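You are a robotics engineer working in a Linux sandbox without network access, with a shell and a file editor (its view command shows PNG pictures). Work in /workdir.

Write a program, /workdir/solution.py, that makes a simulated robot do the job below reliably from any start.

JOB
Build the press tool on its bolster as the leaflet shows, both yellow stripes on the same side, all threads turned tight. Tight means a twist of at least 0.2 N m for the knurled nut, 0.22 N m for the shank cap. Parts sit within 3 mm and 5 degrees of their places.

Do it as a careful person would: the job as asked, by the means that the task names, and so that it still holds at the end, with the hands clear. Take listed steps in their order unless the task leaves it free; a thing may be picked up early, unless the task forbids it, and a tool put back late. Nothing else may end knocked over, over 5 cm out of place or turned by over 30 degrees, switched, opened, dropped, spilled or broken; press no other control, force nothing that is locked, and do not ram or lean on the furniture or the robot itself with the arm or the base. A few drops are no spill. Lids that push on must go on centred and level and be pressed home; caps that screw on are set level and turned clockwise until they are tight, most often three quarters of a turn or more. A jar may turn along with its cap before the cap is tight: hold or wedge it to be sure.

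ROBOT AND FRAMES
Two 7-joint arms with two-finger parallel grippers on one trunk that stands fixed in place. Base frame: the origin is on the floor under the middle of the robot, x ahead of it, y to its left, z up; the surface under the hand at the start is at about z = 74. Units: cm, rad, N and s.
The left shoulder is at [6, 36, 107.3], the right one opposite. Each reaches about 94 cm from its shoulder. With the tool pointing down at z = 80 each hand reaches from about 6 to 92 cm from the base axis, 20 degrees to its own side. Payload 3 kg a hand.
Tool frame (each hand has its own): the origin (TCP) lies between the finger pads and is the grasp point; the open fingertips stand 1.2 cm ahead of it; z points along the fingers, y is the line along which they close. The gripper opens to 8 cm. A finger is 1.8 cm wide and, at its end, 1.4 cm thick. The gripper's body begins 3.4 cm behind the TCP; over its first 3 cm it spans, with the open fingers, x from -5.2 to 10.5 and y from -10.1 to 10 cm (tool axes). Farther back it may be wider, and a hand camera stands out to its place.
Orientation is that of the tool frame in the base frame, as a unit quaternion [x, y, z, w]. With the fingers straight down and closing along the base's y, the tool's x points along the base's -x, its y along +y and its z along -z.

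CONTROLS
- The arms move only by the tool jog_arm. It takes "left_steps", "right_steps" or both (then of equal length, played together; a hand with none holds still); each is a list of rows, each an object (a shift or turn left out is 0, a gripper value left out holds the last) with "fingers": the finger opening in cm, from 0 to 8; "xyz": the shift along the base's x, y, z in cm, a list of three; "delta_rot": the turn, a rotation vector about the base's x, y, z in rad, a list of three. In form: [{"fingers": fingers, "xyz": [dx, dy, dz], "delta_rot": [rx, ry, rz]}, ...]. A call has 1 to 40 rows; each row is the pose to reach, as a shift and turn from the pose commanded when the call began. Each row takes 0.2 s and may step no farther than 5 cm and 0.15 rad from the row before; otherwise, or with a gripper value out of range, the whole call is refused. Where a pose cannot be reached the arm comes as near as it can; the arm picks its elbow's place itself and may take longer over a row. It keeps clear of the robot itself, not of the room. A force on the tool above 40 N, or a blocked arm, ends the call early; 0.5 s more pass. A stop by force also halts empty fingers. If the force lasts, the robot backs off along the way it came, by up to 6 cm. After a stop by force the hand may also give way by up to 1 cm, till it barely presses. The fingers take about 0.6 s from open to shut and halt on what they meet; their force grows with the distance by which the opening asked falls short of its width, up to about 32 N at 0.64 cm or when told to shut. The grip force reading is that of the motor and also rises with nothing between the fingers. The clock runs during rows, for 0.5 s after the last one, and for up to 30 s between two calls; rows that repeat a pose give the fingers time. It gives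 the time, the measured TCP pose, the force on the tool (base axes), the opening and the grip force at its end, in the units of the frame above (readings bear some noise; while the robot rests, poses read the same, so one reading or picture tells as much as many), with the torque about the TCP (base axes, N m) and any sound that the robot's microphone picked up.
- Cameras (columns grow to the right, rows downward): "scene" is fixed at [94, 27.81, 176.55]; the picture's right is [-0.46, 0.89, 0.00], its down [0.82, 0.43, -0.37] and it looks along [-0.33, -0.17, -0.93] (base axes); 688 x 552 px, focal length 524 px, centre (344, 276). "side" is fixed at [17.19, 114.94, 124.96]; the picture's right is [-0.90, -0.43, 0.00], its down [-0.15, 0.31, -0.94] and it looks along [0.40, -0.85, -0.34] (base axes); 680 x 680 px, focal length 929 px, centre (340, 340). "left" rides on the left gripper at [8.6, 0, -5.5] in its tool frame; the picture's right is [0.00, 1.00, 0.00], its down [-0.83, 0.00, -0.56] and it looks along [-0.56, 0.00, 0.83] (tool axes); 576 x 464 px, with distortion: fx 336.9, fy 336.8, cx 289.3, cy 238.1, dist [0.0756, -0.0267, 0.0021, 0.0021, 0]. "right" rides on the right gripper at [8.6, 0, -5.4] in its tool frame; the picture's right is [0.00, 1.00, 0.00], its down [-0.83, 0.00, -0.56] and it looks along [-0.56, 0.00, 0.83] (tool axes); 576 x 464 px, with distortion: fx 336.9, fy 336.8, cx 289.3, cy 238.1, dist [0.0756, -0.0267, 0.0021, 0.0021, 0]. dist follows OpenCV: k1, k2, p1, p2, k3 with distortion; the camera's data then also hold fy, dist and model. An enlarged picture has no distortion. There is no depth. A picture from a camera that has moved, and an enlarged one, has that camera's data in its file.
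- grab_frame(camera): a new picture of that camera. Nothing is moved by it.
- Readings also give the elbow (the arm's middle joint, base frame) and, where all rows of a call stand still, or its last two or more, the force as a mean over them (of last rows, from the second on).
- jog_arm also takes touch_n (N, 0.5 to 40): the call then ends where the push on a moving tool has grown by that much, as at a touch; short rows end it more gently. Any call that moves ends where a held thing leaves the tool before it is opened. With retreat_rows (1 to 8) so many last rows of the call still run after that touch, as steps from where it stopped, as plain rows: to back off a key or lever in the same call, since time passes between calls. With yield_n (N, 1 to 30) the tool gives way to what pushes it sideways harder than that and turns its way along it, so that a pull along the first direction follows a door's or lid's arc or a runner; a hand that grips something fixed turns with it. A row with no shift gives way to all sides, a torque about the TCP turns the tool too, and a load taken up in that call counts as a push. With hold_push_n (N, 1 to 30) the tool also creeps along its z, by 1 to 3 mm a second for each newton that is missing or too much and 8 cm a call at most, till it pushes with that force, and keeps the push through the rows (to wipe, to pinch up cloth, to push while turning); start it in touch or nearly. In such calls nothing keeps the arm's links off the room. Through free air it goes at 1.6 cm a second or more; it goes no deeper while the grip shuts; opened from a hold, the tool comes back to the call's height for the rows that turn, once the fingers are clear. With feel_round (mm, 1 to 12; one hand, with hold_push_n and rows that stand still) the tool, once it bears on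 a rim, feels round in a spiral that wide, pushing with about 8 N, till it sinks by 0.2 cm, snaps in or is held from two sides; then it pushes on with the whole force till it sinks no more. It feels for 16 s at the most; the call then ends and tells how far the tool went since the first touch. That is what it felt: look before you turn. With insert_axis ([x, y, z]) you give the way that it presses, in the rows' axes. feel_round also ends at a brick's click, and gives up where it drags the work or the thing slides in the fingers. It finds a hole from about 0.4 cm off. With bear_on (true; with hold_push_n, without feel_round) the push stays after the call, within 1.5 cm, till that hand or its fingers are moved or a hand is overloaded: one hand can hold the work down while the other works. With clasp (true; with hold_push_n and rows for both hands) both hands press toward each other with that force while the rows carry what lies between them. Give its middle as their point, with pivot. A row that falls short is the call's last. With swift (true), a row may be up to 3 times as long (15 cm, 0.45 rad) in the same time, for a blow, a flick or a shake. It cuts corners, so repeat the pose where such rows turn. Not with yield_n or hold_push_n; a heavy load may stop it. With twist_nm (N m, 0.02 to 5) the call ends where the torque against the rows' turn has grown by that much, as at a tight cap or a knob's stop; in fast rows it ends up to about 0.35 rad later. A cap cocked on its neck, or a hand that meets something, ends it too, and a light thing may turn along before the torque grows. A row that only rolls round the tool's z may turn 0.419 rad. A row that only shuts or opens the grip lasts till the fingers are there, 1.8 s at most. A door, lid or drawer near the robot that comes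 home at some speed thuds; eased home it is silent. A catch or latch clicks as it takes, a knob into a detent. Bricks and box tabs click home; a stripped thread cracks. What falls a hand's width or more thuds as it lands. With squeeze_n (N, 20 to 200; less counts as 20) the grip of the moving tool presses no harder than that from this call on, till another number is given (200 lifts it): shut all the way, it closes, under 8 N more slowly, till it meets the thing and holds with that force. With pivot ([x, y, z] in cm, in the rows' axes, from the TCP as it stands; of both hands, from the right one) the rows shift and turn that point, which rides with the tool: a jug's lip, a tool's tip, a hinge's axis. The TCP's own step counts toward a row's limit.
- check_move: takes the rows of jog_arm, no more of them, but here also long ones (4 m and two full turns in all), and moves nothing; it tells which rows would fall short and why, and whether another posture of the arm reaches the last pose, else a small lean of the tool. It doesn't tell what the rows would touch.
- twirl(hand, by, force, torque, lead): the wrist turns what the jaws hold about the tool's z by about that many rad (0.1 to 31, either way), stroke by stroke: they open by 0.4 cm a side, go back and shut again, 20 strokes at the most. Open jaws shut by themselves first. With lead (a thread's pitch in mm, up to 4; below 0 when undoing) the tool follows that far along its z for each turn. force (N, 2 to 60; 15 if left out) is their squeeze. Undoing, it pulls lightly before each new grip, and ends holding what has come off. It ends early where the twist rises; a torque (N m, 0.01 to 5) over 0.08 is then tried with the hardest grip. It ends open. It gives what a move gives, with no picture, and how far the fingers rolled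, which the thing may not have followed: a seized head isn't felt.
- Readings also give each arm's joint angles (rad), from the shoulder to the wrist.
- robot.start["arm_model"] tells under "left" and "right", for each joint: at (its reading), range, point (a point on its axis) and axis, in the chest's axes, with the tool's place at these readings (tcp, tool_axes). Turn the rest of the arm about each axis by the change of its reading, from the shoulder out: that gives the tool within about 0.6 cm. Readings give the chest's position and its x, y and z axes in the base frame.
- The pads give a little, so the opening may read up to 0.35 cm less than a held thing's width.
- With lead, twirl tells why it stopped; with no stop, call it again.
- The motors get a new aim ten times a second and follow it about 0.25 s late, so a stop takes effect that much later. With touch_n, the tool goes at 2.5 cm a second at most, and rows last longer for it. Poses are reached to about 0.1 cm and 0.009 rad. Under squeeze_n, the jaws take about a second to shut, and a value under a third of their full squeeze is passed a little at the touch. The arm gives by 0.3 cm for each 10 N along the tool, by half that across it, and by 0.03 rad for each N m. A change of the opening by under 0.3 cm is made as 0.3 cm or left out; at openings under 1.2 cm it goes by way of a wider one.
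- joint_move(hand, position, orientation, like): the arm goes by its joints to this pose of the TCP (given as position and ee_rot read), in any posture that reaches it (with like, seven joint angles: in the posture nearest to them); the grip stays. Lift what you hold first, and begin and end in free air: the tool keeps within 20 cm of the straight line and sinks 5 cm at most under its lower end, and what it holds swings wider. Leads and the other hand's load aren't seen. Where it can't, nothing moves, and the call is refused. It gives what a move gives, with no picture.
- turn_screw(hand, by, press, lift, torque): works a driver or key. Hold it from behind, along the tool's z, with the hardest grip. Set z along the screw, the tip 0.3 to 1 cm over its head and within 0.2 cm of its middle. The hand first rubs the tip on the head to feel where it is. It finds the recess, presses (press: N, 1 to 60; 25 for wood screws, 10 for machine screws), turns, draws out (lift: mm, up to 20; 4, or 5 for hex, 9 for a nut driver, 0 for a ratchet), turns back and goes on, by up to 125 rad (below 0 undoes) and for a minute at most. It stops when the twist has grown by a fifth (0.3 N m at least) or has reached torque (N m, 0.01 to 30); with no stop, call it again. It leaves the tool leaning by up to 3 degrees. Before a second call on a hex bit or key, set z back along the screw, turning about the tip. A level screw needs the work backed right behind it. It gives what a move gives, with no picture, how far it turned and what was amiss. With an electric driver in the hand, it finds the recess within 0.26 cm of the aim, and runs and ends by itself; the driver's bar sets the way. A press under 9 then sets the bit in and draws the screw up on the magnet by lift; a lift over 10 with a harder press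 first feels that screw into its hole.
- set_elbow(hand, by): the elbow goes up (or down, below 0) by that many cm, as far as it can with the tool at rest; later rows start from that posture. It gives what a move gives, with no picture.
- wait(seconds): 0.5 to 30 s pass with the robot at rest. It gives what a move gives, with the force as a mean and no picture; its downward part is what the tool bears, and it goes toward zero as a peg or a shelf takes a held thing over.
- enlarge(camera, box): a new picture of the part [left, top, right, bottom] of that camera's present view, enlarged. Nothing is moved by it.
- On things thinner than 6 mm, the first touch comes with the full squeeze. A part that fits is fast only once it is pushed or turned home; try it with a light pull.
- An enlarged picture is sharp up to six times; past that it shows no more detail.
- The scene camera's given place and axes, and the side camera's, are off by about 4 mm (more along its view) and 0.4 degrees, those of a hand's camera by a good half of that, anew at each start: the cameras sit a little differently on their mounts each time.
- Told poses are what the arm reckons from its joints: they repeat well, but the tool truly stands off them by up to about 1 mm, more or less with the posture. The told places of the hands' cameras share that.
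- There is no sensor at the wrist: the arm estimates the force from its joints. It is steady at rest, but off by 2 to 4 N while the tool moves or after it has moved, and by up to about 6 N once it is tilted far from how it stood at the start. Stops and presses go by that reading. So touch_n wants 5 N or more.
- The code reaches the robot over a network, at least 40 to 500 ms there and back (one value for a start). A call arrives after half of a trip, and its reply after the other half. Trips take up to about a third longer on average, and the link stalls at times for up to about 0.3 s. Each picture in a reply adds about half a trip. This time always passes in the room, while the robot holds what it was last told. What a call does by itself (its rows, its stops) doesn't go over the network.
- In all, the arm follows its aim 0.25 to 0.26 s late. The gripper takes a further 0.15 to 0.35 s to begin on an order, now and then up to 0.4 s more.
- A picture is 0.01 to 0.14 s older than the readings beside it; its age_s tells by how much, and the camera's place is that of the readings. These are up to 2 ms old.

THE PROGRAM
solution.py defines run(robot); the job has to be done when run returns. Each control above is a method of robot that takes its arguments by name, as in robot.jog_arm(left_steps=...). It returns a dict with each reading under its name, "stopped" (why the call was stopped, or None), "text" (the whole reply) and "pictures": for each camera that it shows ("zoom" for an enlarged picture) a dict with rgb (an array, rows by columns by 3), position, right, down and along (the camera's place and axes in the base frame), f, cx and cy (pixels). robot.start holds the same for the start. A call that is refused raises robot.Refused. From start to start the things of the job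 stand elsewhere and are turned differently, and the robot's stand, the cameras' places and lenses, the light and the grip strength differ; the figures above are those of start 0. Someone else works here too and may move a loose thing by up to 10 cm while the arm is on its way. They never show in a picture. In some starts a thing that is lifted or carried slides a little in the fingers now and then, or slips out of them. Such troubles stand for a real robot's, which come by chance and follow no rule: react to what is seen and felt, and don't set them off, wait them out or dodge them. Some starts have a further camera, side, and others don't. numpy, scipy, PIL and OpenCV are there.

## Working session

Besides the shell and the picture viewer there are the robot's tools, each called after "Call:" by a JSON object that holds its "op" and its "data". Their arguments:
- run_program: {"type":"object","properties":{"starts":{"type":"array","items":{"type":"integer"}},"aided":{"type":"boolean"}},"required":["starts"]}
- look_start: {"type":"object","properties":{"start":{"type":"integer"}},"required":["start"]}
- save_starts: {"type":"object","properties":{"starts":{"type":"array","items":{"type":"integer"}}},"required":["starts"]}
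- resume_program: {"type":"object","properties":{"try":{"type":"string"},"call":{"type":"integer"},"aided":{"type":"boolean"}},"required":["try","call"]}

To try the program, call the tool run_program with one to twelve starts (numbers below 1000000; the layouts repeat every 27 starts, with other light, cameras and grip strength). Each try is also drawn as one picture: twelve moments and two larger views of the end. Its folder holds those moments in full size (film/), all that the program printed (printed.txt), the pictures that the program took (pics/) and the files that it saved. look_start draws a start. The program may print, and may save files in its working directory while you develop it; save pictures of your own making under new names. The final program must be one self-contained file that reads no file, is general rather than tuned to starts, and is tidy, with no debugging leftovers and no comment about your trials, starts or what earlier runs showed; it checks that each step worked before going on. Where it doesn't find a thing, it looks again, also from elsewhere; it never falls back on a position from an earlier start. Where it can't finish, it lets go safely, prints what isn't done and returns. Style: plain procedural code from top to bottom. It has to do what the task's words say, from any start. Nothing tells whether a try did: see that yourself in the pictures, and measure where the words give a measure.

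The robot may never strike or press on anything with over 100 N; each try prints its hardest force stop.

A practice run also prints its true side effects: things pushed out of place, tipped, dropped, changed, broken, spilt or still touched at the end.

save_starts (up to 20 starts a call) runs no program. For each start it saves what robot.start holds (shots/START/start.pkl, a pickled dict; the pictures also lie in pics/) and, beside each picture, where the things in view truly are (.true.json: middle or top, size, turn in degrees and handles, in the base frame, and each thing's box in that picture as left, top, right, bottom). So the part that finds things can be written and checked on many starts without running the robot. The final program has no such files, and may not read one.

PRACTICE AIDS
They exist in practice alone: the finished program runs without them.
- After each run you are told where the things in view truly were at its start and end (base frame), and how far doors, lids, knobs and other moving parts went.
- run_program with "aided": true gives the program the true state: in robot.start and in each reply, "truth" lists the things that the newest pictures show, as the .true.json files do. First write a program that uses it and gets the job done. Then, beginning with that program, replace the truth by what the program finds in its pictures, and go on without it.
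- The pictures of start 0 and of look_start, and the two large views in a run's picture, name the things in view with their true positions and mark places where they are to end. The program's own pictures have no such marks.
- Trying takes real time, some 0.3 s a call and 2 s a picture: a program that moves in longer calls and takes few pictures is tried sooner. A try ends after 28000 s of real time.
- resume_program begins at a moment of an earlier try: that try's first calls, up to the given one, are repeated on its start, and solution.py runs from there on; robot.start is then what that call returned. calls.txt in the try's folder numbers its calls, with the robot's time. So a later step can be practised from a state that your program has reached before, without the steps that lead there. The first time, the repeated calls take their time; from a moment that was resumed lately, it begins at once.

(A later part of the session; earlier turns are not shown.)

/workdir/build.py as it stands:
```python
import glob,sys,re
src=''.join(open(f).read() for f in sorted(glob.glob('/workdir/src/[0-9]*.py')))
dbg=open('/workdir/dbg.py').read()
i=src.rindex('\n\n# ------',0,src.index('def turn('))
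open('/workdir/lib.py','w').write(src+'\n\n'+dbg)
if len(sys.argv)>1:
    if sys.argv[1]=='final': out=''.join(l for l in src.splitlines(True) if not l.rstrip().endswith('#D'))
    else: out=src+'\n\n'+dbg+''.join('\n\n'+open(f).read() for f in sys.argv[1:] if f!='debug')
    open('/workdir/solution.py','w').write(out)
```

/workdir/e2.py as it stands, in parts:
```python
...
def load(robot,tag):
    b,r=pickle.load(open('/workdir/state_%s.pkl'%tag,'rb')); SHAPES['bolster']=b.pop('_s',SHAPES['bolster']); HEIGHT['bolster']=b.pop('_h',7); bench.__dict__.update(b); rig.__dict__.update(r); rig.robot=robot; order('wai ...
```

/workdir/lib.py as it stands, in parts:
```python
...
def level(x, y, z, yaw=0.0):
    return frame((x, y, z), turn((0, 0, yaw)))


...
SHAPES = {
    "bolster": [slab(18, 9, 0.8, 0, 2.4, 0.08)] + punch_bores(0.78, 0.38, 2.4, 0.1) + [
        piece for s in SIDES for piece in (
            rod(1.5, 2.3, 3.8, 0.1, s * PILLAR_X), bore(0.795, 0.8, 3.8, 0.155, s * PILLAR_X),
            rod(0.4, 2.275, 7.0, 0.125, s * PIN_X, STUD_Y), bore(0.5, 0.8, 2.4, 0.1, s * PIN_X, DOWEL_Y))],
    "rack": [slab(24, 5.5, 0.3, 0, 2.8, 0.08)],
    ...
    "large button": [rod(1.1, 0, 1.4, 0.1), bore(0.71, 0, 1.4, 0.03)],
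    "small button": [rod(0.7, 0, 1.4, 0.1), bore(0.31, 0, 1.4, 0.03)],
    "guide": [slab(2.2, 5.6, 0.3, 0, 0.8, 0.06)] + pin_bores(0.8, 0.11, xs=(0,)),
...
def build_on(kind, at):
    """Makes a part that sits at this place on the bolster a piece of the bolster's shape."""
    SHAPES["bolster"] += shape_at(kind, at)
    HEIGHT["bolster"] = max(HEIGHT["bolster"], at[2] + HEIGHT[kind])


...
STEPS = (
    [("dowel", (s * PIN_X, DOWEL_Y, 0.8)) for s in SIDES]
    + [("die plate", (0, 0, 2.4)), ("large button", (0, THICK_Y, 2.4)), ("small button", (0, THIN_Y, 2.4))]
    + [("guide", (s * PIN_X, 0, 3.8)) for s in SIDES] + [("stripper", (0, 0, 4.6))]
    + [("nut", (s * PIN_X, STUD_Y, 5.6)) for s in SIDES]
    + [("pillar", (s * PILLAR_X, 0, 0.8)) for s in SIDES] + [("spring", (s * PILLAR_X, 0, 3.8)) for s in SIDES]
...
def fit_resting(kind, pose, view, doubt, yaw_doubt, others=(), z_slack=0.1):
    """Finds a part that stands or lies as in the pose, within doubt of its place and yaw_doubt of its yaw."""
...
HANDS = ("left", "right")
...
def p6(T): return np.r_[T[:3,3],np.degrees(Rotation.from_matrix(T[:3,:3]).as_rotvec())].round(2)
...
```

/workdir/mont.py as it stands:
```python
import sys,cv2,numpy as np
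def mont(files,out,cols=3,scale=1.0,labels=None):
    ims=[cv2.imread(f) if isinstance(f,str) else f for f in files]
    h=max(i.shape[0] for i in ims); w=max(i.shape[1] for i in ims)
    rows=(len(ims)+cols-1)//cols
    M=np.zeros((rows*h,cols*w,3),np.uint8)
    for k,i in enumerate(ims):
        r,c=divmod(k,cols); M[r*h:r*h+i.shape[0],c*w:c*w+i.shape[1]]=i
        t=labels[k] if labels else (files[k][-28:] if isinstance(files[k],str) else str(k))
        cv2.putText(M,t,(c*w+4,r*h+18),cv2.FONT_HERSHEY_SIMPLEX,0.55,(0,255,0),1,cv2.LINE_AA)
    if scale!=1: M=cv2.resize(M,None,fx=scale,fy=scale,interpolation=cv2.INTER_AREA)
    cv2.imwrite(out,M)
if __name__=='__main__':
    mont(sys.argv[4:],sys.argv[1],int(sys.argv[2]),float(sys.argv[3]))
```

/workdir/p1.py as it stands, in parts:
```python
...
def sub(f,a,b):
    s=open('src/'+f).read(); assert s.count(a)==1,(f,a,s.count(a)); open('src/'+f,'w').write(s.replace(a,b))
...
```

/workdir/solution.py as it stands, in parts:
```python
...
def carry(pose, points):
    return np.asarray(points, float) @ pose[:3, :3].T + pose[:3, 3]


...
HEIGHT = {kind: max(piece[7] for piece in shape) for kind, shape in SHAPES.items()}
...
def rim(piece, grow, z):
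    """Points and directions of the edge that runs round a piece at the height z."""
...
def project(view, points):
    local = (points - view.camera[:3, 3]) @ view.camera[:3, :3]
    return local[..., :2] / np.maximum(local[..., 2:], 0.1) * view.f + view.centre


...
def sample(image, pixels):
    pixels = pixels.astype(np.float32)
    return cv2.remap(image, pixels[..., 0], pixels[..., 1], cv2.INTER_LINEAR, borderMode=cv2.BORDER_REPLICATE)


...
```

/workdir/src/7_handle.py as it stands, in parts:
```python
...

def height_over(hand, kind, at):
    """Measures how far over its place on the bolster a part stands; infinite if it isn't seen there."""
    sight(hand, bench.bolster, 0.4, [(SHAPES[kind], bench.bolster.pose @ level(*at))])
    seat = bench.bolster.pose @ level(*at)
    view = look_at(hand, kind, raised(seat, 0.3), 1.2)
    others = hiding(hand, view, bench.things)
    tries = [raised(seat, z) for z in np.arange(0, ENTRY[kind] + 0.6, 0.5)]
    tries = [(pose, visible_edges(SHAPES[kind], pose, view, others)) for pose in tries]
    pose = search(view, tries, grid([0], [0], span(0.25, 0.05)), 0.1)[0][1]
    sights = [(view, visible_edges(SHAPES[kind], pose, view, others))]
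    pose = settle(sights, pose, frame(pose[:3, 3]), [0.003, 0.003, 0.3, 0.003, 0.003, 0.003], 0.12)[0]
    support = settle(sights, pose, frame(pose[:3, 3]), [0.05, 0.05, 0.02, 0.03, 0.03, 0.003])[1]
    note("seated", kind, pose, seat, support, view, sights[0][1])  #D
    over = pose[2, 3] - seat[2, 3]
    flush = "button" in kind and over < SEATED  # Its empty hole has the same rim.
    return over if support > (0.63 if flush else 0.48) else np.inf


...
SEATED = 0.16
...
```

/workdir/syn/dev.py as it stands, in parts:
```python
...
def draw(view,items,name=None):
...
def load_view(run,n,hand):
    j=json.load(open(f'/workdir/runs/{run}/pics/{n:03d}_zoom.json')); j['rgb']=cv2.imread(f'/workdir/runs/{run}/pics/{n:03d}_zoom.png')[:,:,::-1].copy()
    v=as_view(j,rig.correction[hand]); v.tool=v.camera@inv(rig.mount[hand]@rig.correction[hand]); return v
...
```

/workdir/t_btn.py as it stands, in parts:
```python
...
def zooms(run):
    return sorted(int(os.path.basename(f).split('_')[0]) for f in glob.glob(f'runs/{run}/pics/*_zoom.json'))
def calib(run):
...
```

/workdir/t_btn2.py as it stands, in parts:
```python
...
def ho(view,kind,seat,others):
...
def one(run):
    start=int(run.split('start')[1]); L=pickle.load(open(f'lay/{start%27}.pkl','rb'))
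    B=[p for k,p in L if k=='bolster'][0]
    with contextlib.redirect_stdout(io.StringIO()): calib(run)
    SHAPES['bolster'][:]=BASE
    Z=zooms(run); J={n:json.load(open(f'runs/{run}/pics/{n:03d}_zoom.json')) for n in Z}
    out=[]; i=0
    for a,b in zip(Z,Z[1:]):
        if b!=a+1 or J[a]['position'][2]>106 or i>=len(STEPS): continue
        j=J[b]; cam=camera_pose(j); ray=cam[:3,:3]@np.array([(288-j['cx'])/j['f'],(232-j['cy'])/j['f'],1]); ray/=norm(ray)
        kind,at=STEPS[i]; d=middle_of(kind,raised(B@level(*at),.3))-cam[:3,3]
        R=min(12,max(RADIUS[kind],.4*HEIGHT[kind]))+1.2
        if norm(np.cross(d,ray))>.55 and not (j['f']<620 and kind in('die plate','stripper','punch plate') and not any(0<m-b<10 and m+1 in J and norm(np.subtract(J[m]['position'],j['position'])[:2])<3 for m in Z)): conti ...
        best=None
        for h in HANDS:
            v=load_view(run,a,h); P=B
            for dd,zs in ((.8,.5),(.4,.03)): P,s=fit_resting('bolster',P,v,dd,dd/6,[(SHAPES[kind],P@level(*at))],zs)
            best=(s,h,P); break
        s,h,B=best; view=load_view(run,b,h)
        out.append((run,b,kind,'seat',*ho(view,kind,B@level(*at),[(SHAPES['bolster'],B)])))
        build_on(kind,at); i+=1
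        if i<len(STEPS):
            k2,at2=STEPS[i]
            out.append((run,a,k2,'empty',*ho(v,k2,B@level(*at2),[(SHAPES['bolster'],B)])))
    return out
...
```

```bash
cd /workdir && python3 - <<'E'
import pickle,json,glob,os
import mont
res=pickle.load(open('btn.pkl','rb'))
odd=[x for x in res if x[3]=='seat' and x[5]<.4]
print([(x[0][-4:],x[1],x[2]) for x in odd])
fs=[f'runs/{x[0]}/pics/{x[1]:03d}_zoom.png' for x in odd if x[2]=='large button']+[f'runs/{x[0]}/pics/{x[1]:03d}_zoom.png' for x in odd if x[2]=='stripper'][:1]
Z=sorted(int(os.path.basename(f).split('_')[0]) for f in glob.glob('runs/073_start1025/pics/*_zoom.json'))
sc=[json.load(open(f'runs/073_start1025/pics/{n:03d}_zoom.json'))['position'][2]>150 for n in Z]
k=[i for i in range(1,len(Z)) if sc[i] and not sc[i-1]]
print([Z[i] for i in k]); i=k[1]; j=next(m for m in range(i,len(Z)) if not sc[m])
fs+=[f'runs/073_start1025/pics/{Z[m]:03d}_zoom.png' for m in (i-2,i-1,j+1,j+2)]
for m in (i-2,i-1,j+1,j+2): print(Z[m],json.load(open(f'runs/073_start1025/pics/{Z[m]:03d}_zoom.json'))['position'])
mont.mont(fs,'v/a.jpg',3,.6)
E
grep -v -E "jog_arm$|enlarge$|wait$|joint_move$" runs/073_start1030/calls.txt | head
```

```text
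[('1023', 195, 'die plate'), ('1023', 377, 'stripper'), ('1024', 445, 'stripper'), ('1025', 200, 'die plate'), ('1025', 414, 'stripper'), ('1026', 258, 'large button'), ('1026', 463, 'stripper'), ('1027', 397, 'stripper'), ('1028', 370, 'stripper'), ('1029', 293, 'die plate'), ('1030', 207, 'die plate'), ('1030', 384, 'stripper'), ('1031', 194, 'die plate'), ('1031', 389, 'stripper'), ('1032', 193, 'die plate'), ('1032', 423, 'stripper'), ('1033', 371, 'stripper'), ('1034', 439, 'stripper')]
[26, 274]
263 [57.29, 36.33, 95.21]
267 [57.19, 36.28, 83.32]
300 [64.22, 31.29, 95.16]
304 [63.99, 31.14, 83.3]
```

View /workdir/v/a.jpg

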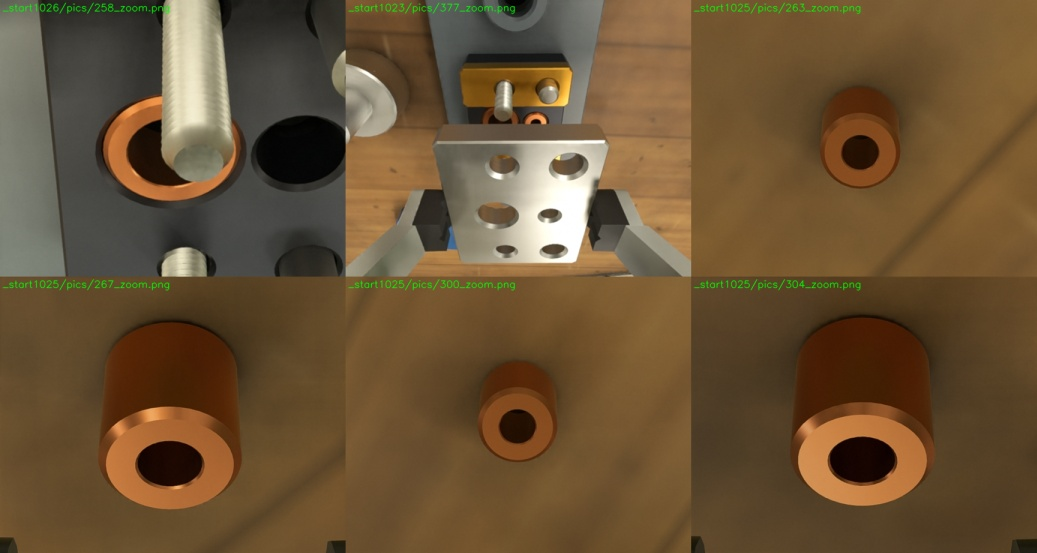

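```bash
cd /workdir && cat > t_btn3.py <<'E'
from t_btn2 import *
run='073_start1026'; calib(run); Z=zooms(run); print([n for n in Z if 225<n<330])
for k,at in STEPS[:3]: build_on(k,at)
kind,at=STEPS[3]; ims=[]
for h in HANDS:
    v=load_view(run,257,h); B=level(70.3,4.3,74,np.radians(-100))
    for d,zs in ((.8,.5),(.4,.03)): B,s=fit_resting('bolster',B,v,d,d/6,[],zs)
    view=load_view(run,258,h); print(h,p6(B),s,ho(view,kind,B@level(*at),[(SHAPES['bolster'],B)]))
    ims.append(draw(view,[(SHAPES['bolster'],B),(SHAPES[kind],B@level(*at))]))
import mont
i=Z.index(258)
res=pickle.load(open('btn.pkl','rb')); print([x for x in res if x[0]==run][:10])
n=[x[1] for x in res if x[0]==run and x[2]=='small button' and x[3]=='seat'][0]
mont.mont(ims+[f'runs/{run}/pics/{m:03d}_zoom.png' for m in (257,Z[i+1],n-1,n)],'v/a.jpg',3,.75)
E
python3 t_btn3.py
```

```text
left 0.7845669725472062 [ 0.027  0.146 -0.224 -0.116 -0.    -0.152]
right 0.6840279194875274 [ 0.011 -0.04   0.436  0.101  0.1   -0.083]
[237, 257, 258, 263, 266, 274, 275, 292, 311, 312, 319, 322]
left [  70.178    4.129   74.684   -0.      -0.    -100.251] 0.7508115264826895 (np.float64(0.008510959893413883), np.float64(0.7064139221295432), (np.float64(129.0), np.float64(136.5), np.float64(1.0)))
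right [  70.192    4.292   74.007   -0.      -0.    -100.253] 0.7501413661867598 (np.float64(0.016973928633404967), np.float64(0.708069144690871), (np.float64(129.0), np.float64(136.5), np.float64(1.0)))
[('073_start1026', 124, 'dowel', 'seat', np.float64(0.015363765839367716), np.float64(0.7331517933850826), None), ('073_start1026', 123, 'dowel', 'empty', np.float64(1.2407389083348335), np.float64(0.1482878732864517), None), ('073_start1026', 179, 'dowel', 'seat', np.float64(-0.0535332322121036), np.float64(0.6406126332273071), None), ('073_start1026', 178, 'die plate', 'empty', np.float64(1.5207393038987647), np.float64(0.24153631336560086), None), ('073_start1026', 205, 'die plate', 'seat', np.float64(-0.011786961606418345), np.float64(0.7838020158280082), None), ('073_start1026', 204, 'large button', 'empty', np.float64(0.037558723992432874), np.float64(0.45676254443038156), (np.float64(2.0), np.float64(8.5), np.float64(1.0))), ('073_start1026', 258, 'large button', 'seat', np.float64(-0.12768403258375827), np.float64(0.2504411906683492), (np.float64(36.0), np.float64(67.5), np.float64(1.0))), ('073_start1026', 257, 'small button', 'empty', np.float64(0.0878716952485945), np.float64(0.28171540412862317), (np.float64(0.0), np.float64(1.0), np.float64(1.0))), ('073_start1026', 312, 'small button', 'seat', np.float64(0.011957951143870105), np.float64(0.7930974419147491), (np.float64(177.0), np.float64(179.0), np.float64(1.0))), ('073_start1026', 311, 'guide', 'empty', np.float64(-0.35310462931597897), np.float64(0.4548595843734571), None)]
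```

View /workdir/v/a.jpg

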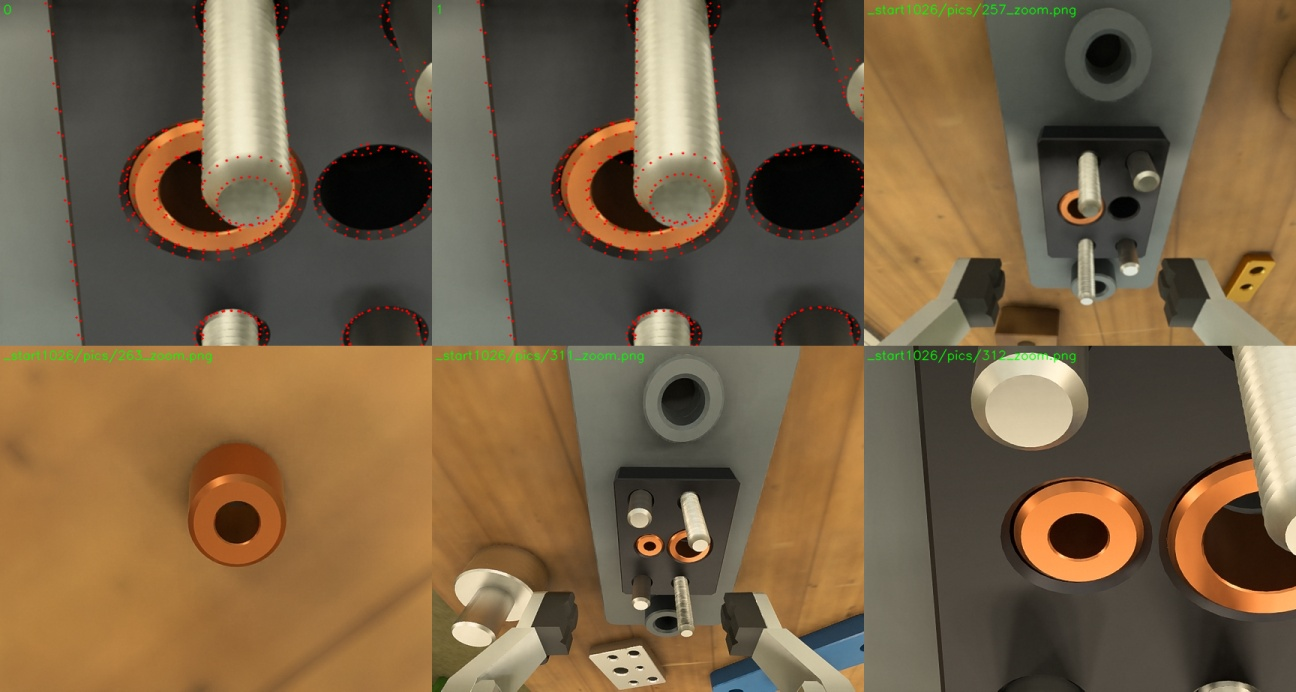

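```bash
cd /workdir && cat p1.py | head -20; grep -n -B3 -A3 "flush" src/*.py
```

```text
import re
def sub(f,a,b):
    s=open('src/'+f).read(); assert s.count(a)==1,(f,a,s.count(a)); open('src/'+f,'w').write(s.replace(a,b))
def subdef(f,name,new):
    s=open('src/'+f).read(); i=s.index('def '+name+'('); m=re.search(r'\n\n\n',s[i:]); j=i+m.start() if m else len(s.rstrip('\n'))
    open('src/'+f,'w').write(s[:i]+new.strip('\n')+s[j:])
src/7_handle.py-149-    support = settle(sights, pose, frame(pose[:3, 3]), [0.05, 0.05, 0.02, 0.03, 0.03, 0.003])[1]
src/7_handle.py-150-    note("seated", kind, pose, seat, support, view, sights[0][1])  #D
src/7_handle.py-151-    over = pose[2, 3] - seat[2, 3]
src/7_handle.py:152:    flush = "button" in kind and over < SEATED  # Its empty hole has the same rim.
src/7_handle.py:153:    return over if support > (0.63 if flush else 0.48) else np.inf
src/7_handle.py-154-
src/7_handle.py-155-
src/7_handle.py-156-# ---------------------------------------------------------------- handling the parts
```

```bash
cd /workdir && cp -r src src_bak8 && cat > p25.py <<'E'
from p1 import *
sub('7_handle.py','''    flush = "button" in kind and over < SEATED  # Its empty hole has the same rim.
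    return over if support > (0.63 if flush else 0.48) else np.inf
''','''    flush = "button" in kind and over < SEATED  # Its empty hole has the same rim.
    seen = has_copper_face(view, kind, pose) if flush else support > 0.48
    return over if seen else np.inf
''')
sub('7_handle.py','def height_over(','''def has_copper_face(view, kind, pose):
    face = carry(pose, rim(SHAPES[kind][0], -0.24, HEIGHT[kind])[0])
    red, _, blue = sample(view.rgb, project(view, face)[None])[0].T.astype(float)
    return np.percentile(red - blue, 75) > 45


def height_over(''')
E
python3 p25.py && python3 build.py final && diff solution.py final_v4.py; awk 'length>120' solution.py | wc -l
cat > t_btn4.py <<'E'
from t_btn2 import *
run='073_start1029'; calib(run)
for k,at in STEPS[:3]: build_on(k,at)
for n in (360,431,547,615,682):
    v=load_view(run,n,'right'); B=level(77.5,-4.9,74,np.radians(3))
    for d,zs in ((.8,.5),(.4,.03)): B,s=fit_resting('bolster',B,v,d,d/6,[],zs)
    view=load_view(run,n+1,'right')
    print(n,[(k,bool(has_copper_face(view,k,B@level(*at)))) for k,at in STEPS[3:5]],ho(view,*STEPS[3][:1],B@level(*STEPS[3][1]),[(SHAPES['bolster'],B)])[2][:2])
E
python3 t_btn4.py
sed -i 's/best=(s,h,P); break/best=min(best or (9,),(abs(P[2,3]-74),h,P),key=lambda b:b[0])/; s/i>=len(STEPS): continue/i>=5: continue/' t_btn2.py
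timeout 500 python3 t_btn2.py 064 067 073 | grep -A1 button | grep -v "^--"
```

```text
1155,1160d1154
< def has_copper_face(view, kind, pose):
<     face = carry(pose, rim(SHAPES[kind][0], -0.24, HEIGHT[kind])[0])
<     red, _, blue = sample(view.rgb, project(view, face)[None])[0].T.astype(float)
<     return np.percentile(red - blue, 75) > 45
< 
< 
1175,1176c1169
<     seen = has_copper_face(view, kind, pose) if flush else support > 0.48
<     return over if seen else np.inf
---
>     return over if support > (0.63 if flush else 0.48) else np.inf
0
left 0.8721648046472351 [-0.125  0.051  0.158  0.012  0.133  0.125]
right 0.6900485666067804 [ 0.095  0.181  0.208  0.095 -0.633  0.059]
360 [('large button', True), ('small button', False)] (np.float64(118.0), np.float64(138.0))
431 [('large button', True), ('small button', False)] (np.float64(118.0), np.float64(121.0))
547 [('large button', True), ('small button', False)] (np.float64(121.0), np.float64(129.0))
615 [('large button', True), ('small button', False)] (np.float64(117.0), np.float64(122.5))
682 [('large button', True), ('small button', False)] (np.float64(128.0), np.float64(132.5))
large button seat 34 0.60 0.65 0.66 0.66 0.67 0.68 0.68 0.69 0.69 0.69 0.70 0.70 0.71 0.72 0.72 0.72 0.72 0.72 0.73 0.73 0.73 0.74 0.74 0.74 0.74 0.75 0.76 0.77 0.77 0.77 0.77 0.77 0.78 0.78
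    col 87/103 96/105 101/108 103/116 106/116 113/119 110/130 119/130 115/131 129/136 128/137 124/137 118/138 112/142 136/143 129/143 127/146 130/147 135/147 120/150 137/157 149/158 129/158 134/160 130/163 161/165 158/166 145/167 154/167 140/169 166/171 161/171 148/172 167/176
large button empty 34 0.19 0.19 0.19 0.19 0.20 0.21 0.21 0.22 0.24 0.25 0.25 0.31 0.31 0.32 0.33 0.33 0.34 0.35 0.35 0.41 0.45 0.47 0.51 0.52 0.53 0.53 0.56 0.56 0.56 0.57 0.57 0.58 0.60 0.61
    col 1/2 1/3 0/3 0/4 -1/5 0/5 4/6 1/6 7/8 2/8 8/9 8/9 3/9 9/9 9/10 8/10 1/10 9/10 9/10 10/11 10/11 10/11 2/11 10/11 9/11 10/11 8/11 10/12 12/13 12/13 13/14 1/14 14/14 2/17
small button seat 33 0.71 0.71 0.72 0.72 0.72 0.73 0.74 0.75 0.75 0.76 0.77 0.77 0.77 0.77 0.77 0.78 0.78 0.78 0.78 0.78 0.79 0.79 0.79 0.79 0.79 0.80 0.80 0.80 0.81 0.81 0.81 0.82 0.82
    col 102/104 105/108 111/111 112/113 119/122 120/122 123/126 128/129 127/129 123/130 118/134 123/137 131/137 134/138 139/141 143/146 144/153 149/154 148/155 153/156 148/157 159/161 159/163 162/164 164/165 164/166 160/167 164/168 164/169 166/171 171/174 171/175 177/179
small button empty 34 0.28 0.31 0.35 0.37 0.37 0.37 0.38 0.39 0.40 0.40 0.41 0.42 0.43 0.44 0.45 0.46 0.46 0.46 0.48 0.48 0.49 0.49 0.51 0.51 0.51 0.54 0.54 0.56 0.57 0.58 0.58 0.59 0.61 0.62
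    col -1/-1 -1/-1 -1/-1 0/0 -1/0 0/0 0/0 0/0 -1/0 0/0 0/0 0/0 0/1 1/1 1/1 0/1 0/1 0/1 0/1 0/1 0/1 0/1 0/1 0/1 1/2 1/2 1/2 1/2 1/2 1/2 1/3 1/3 1/5 8/11
```

```bash
cd /workdir && cp solution.py final_v5.py && python3 -c "import solution"
```

```text
(no output)
```

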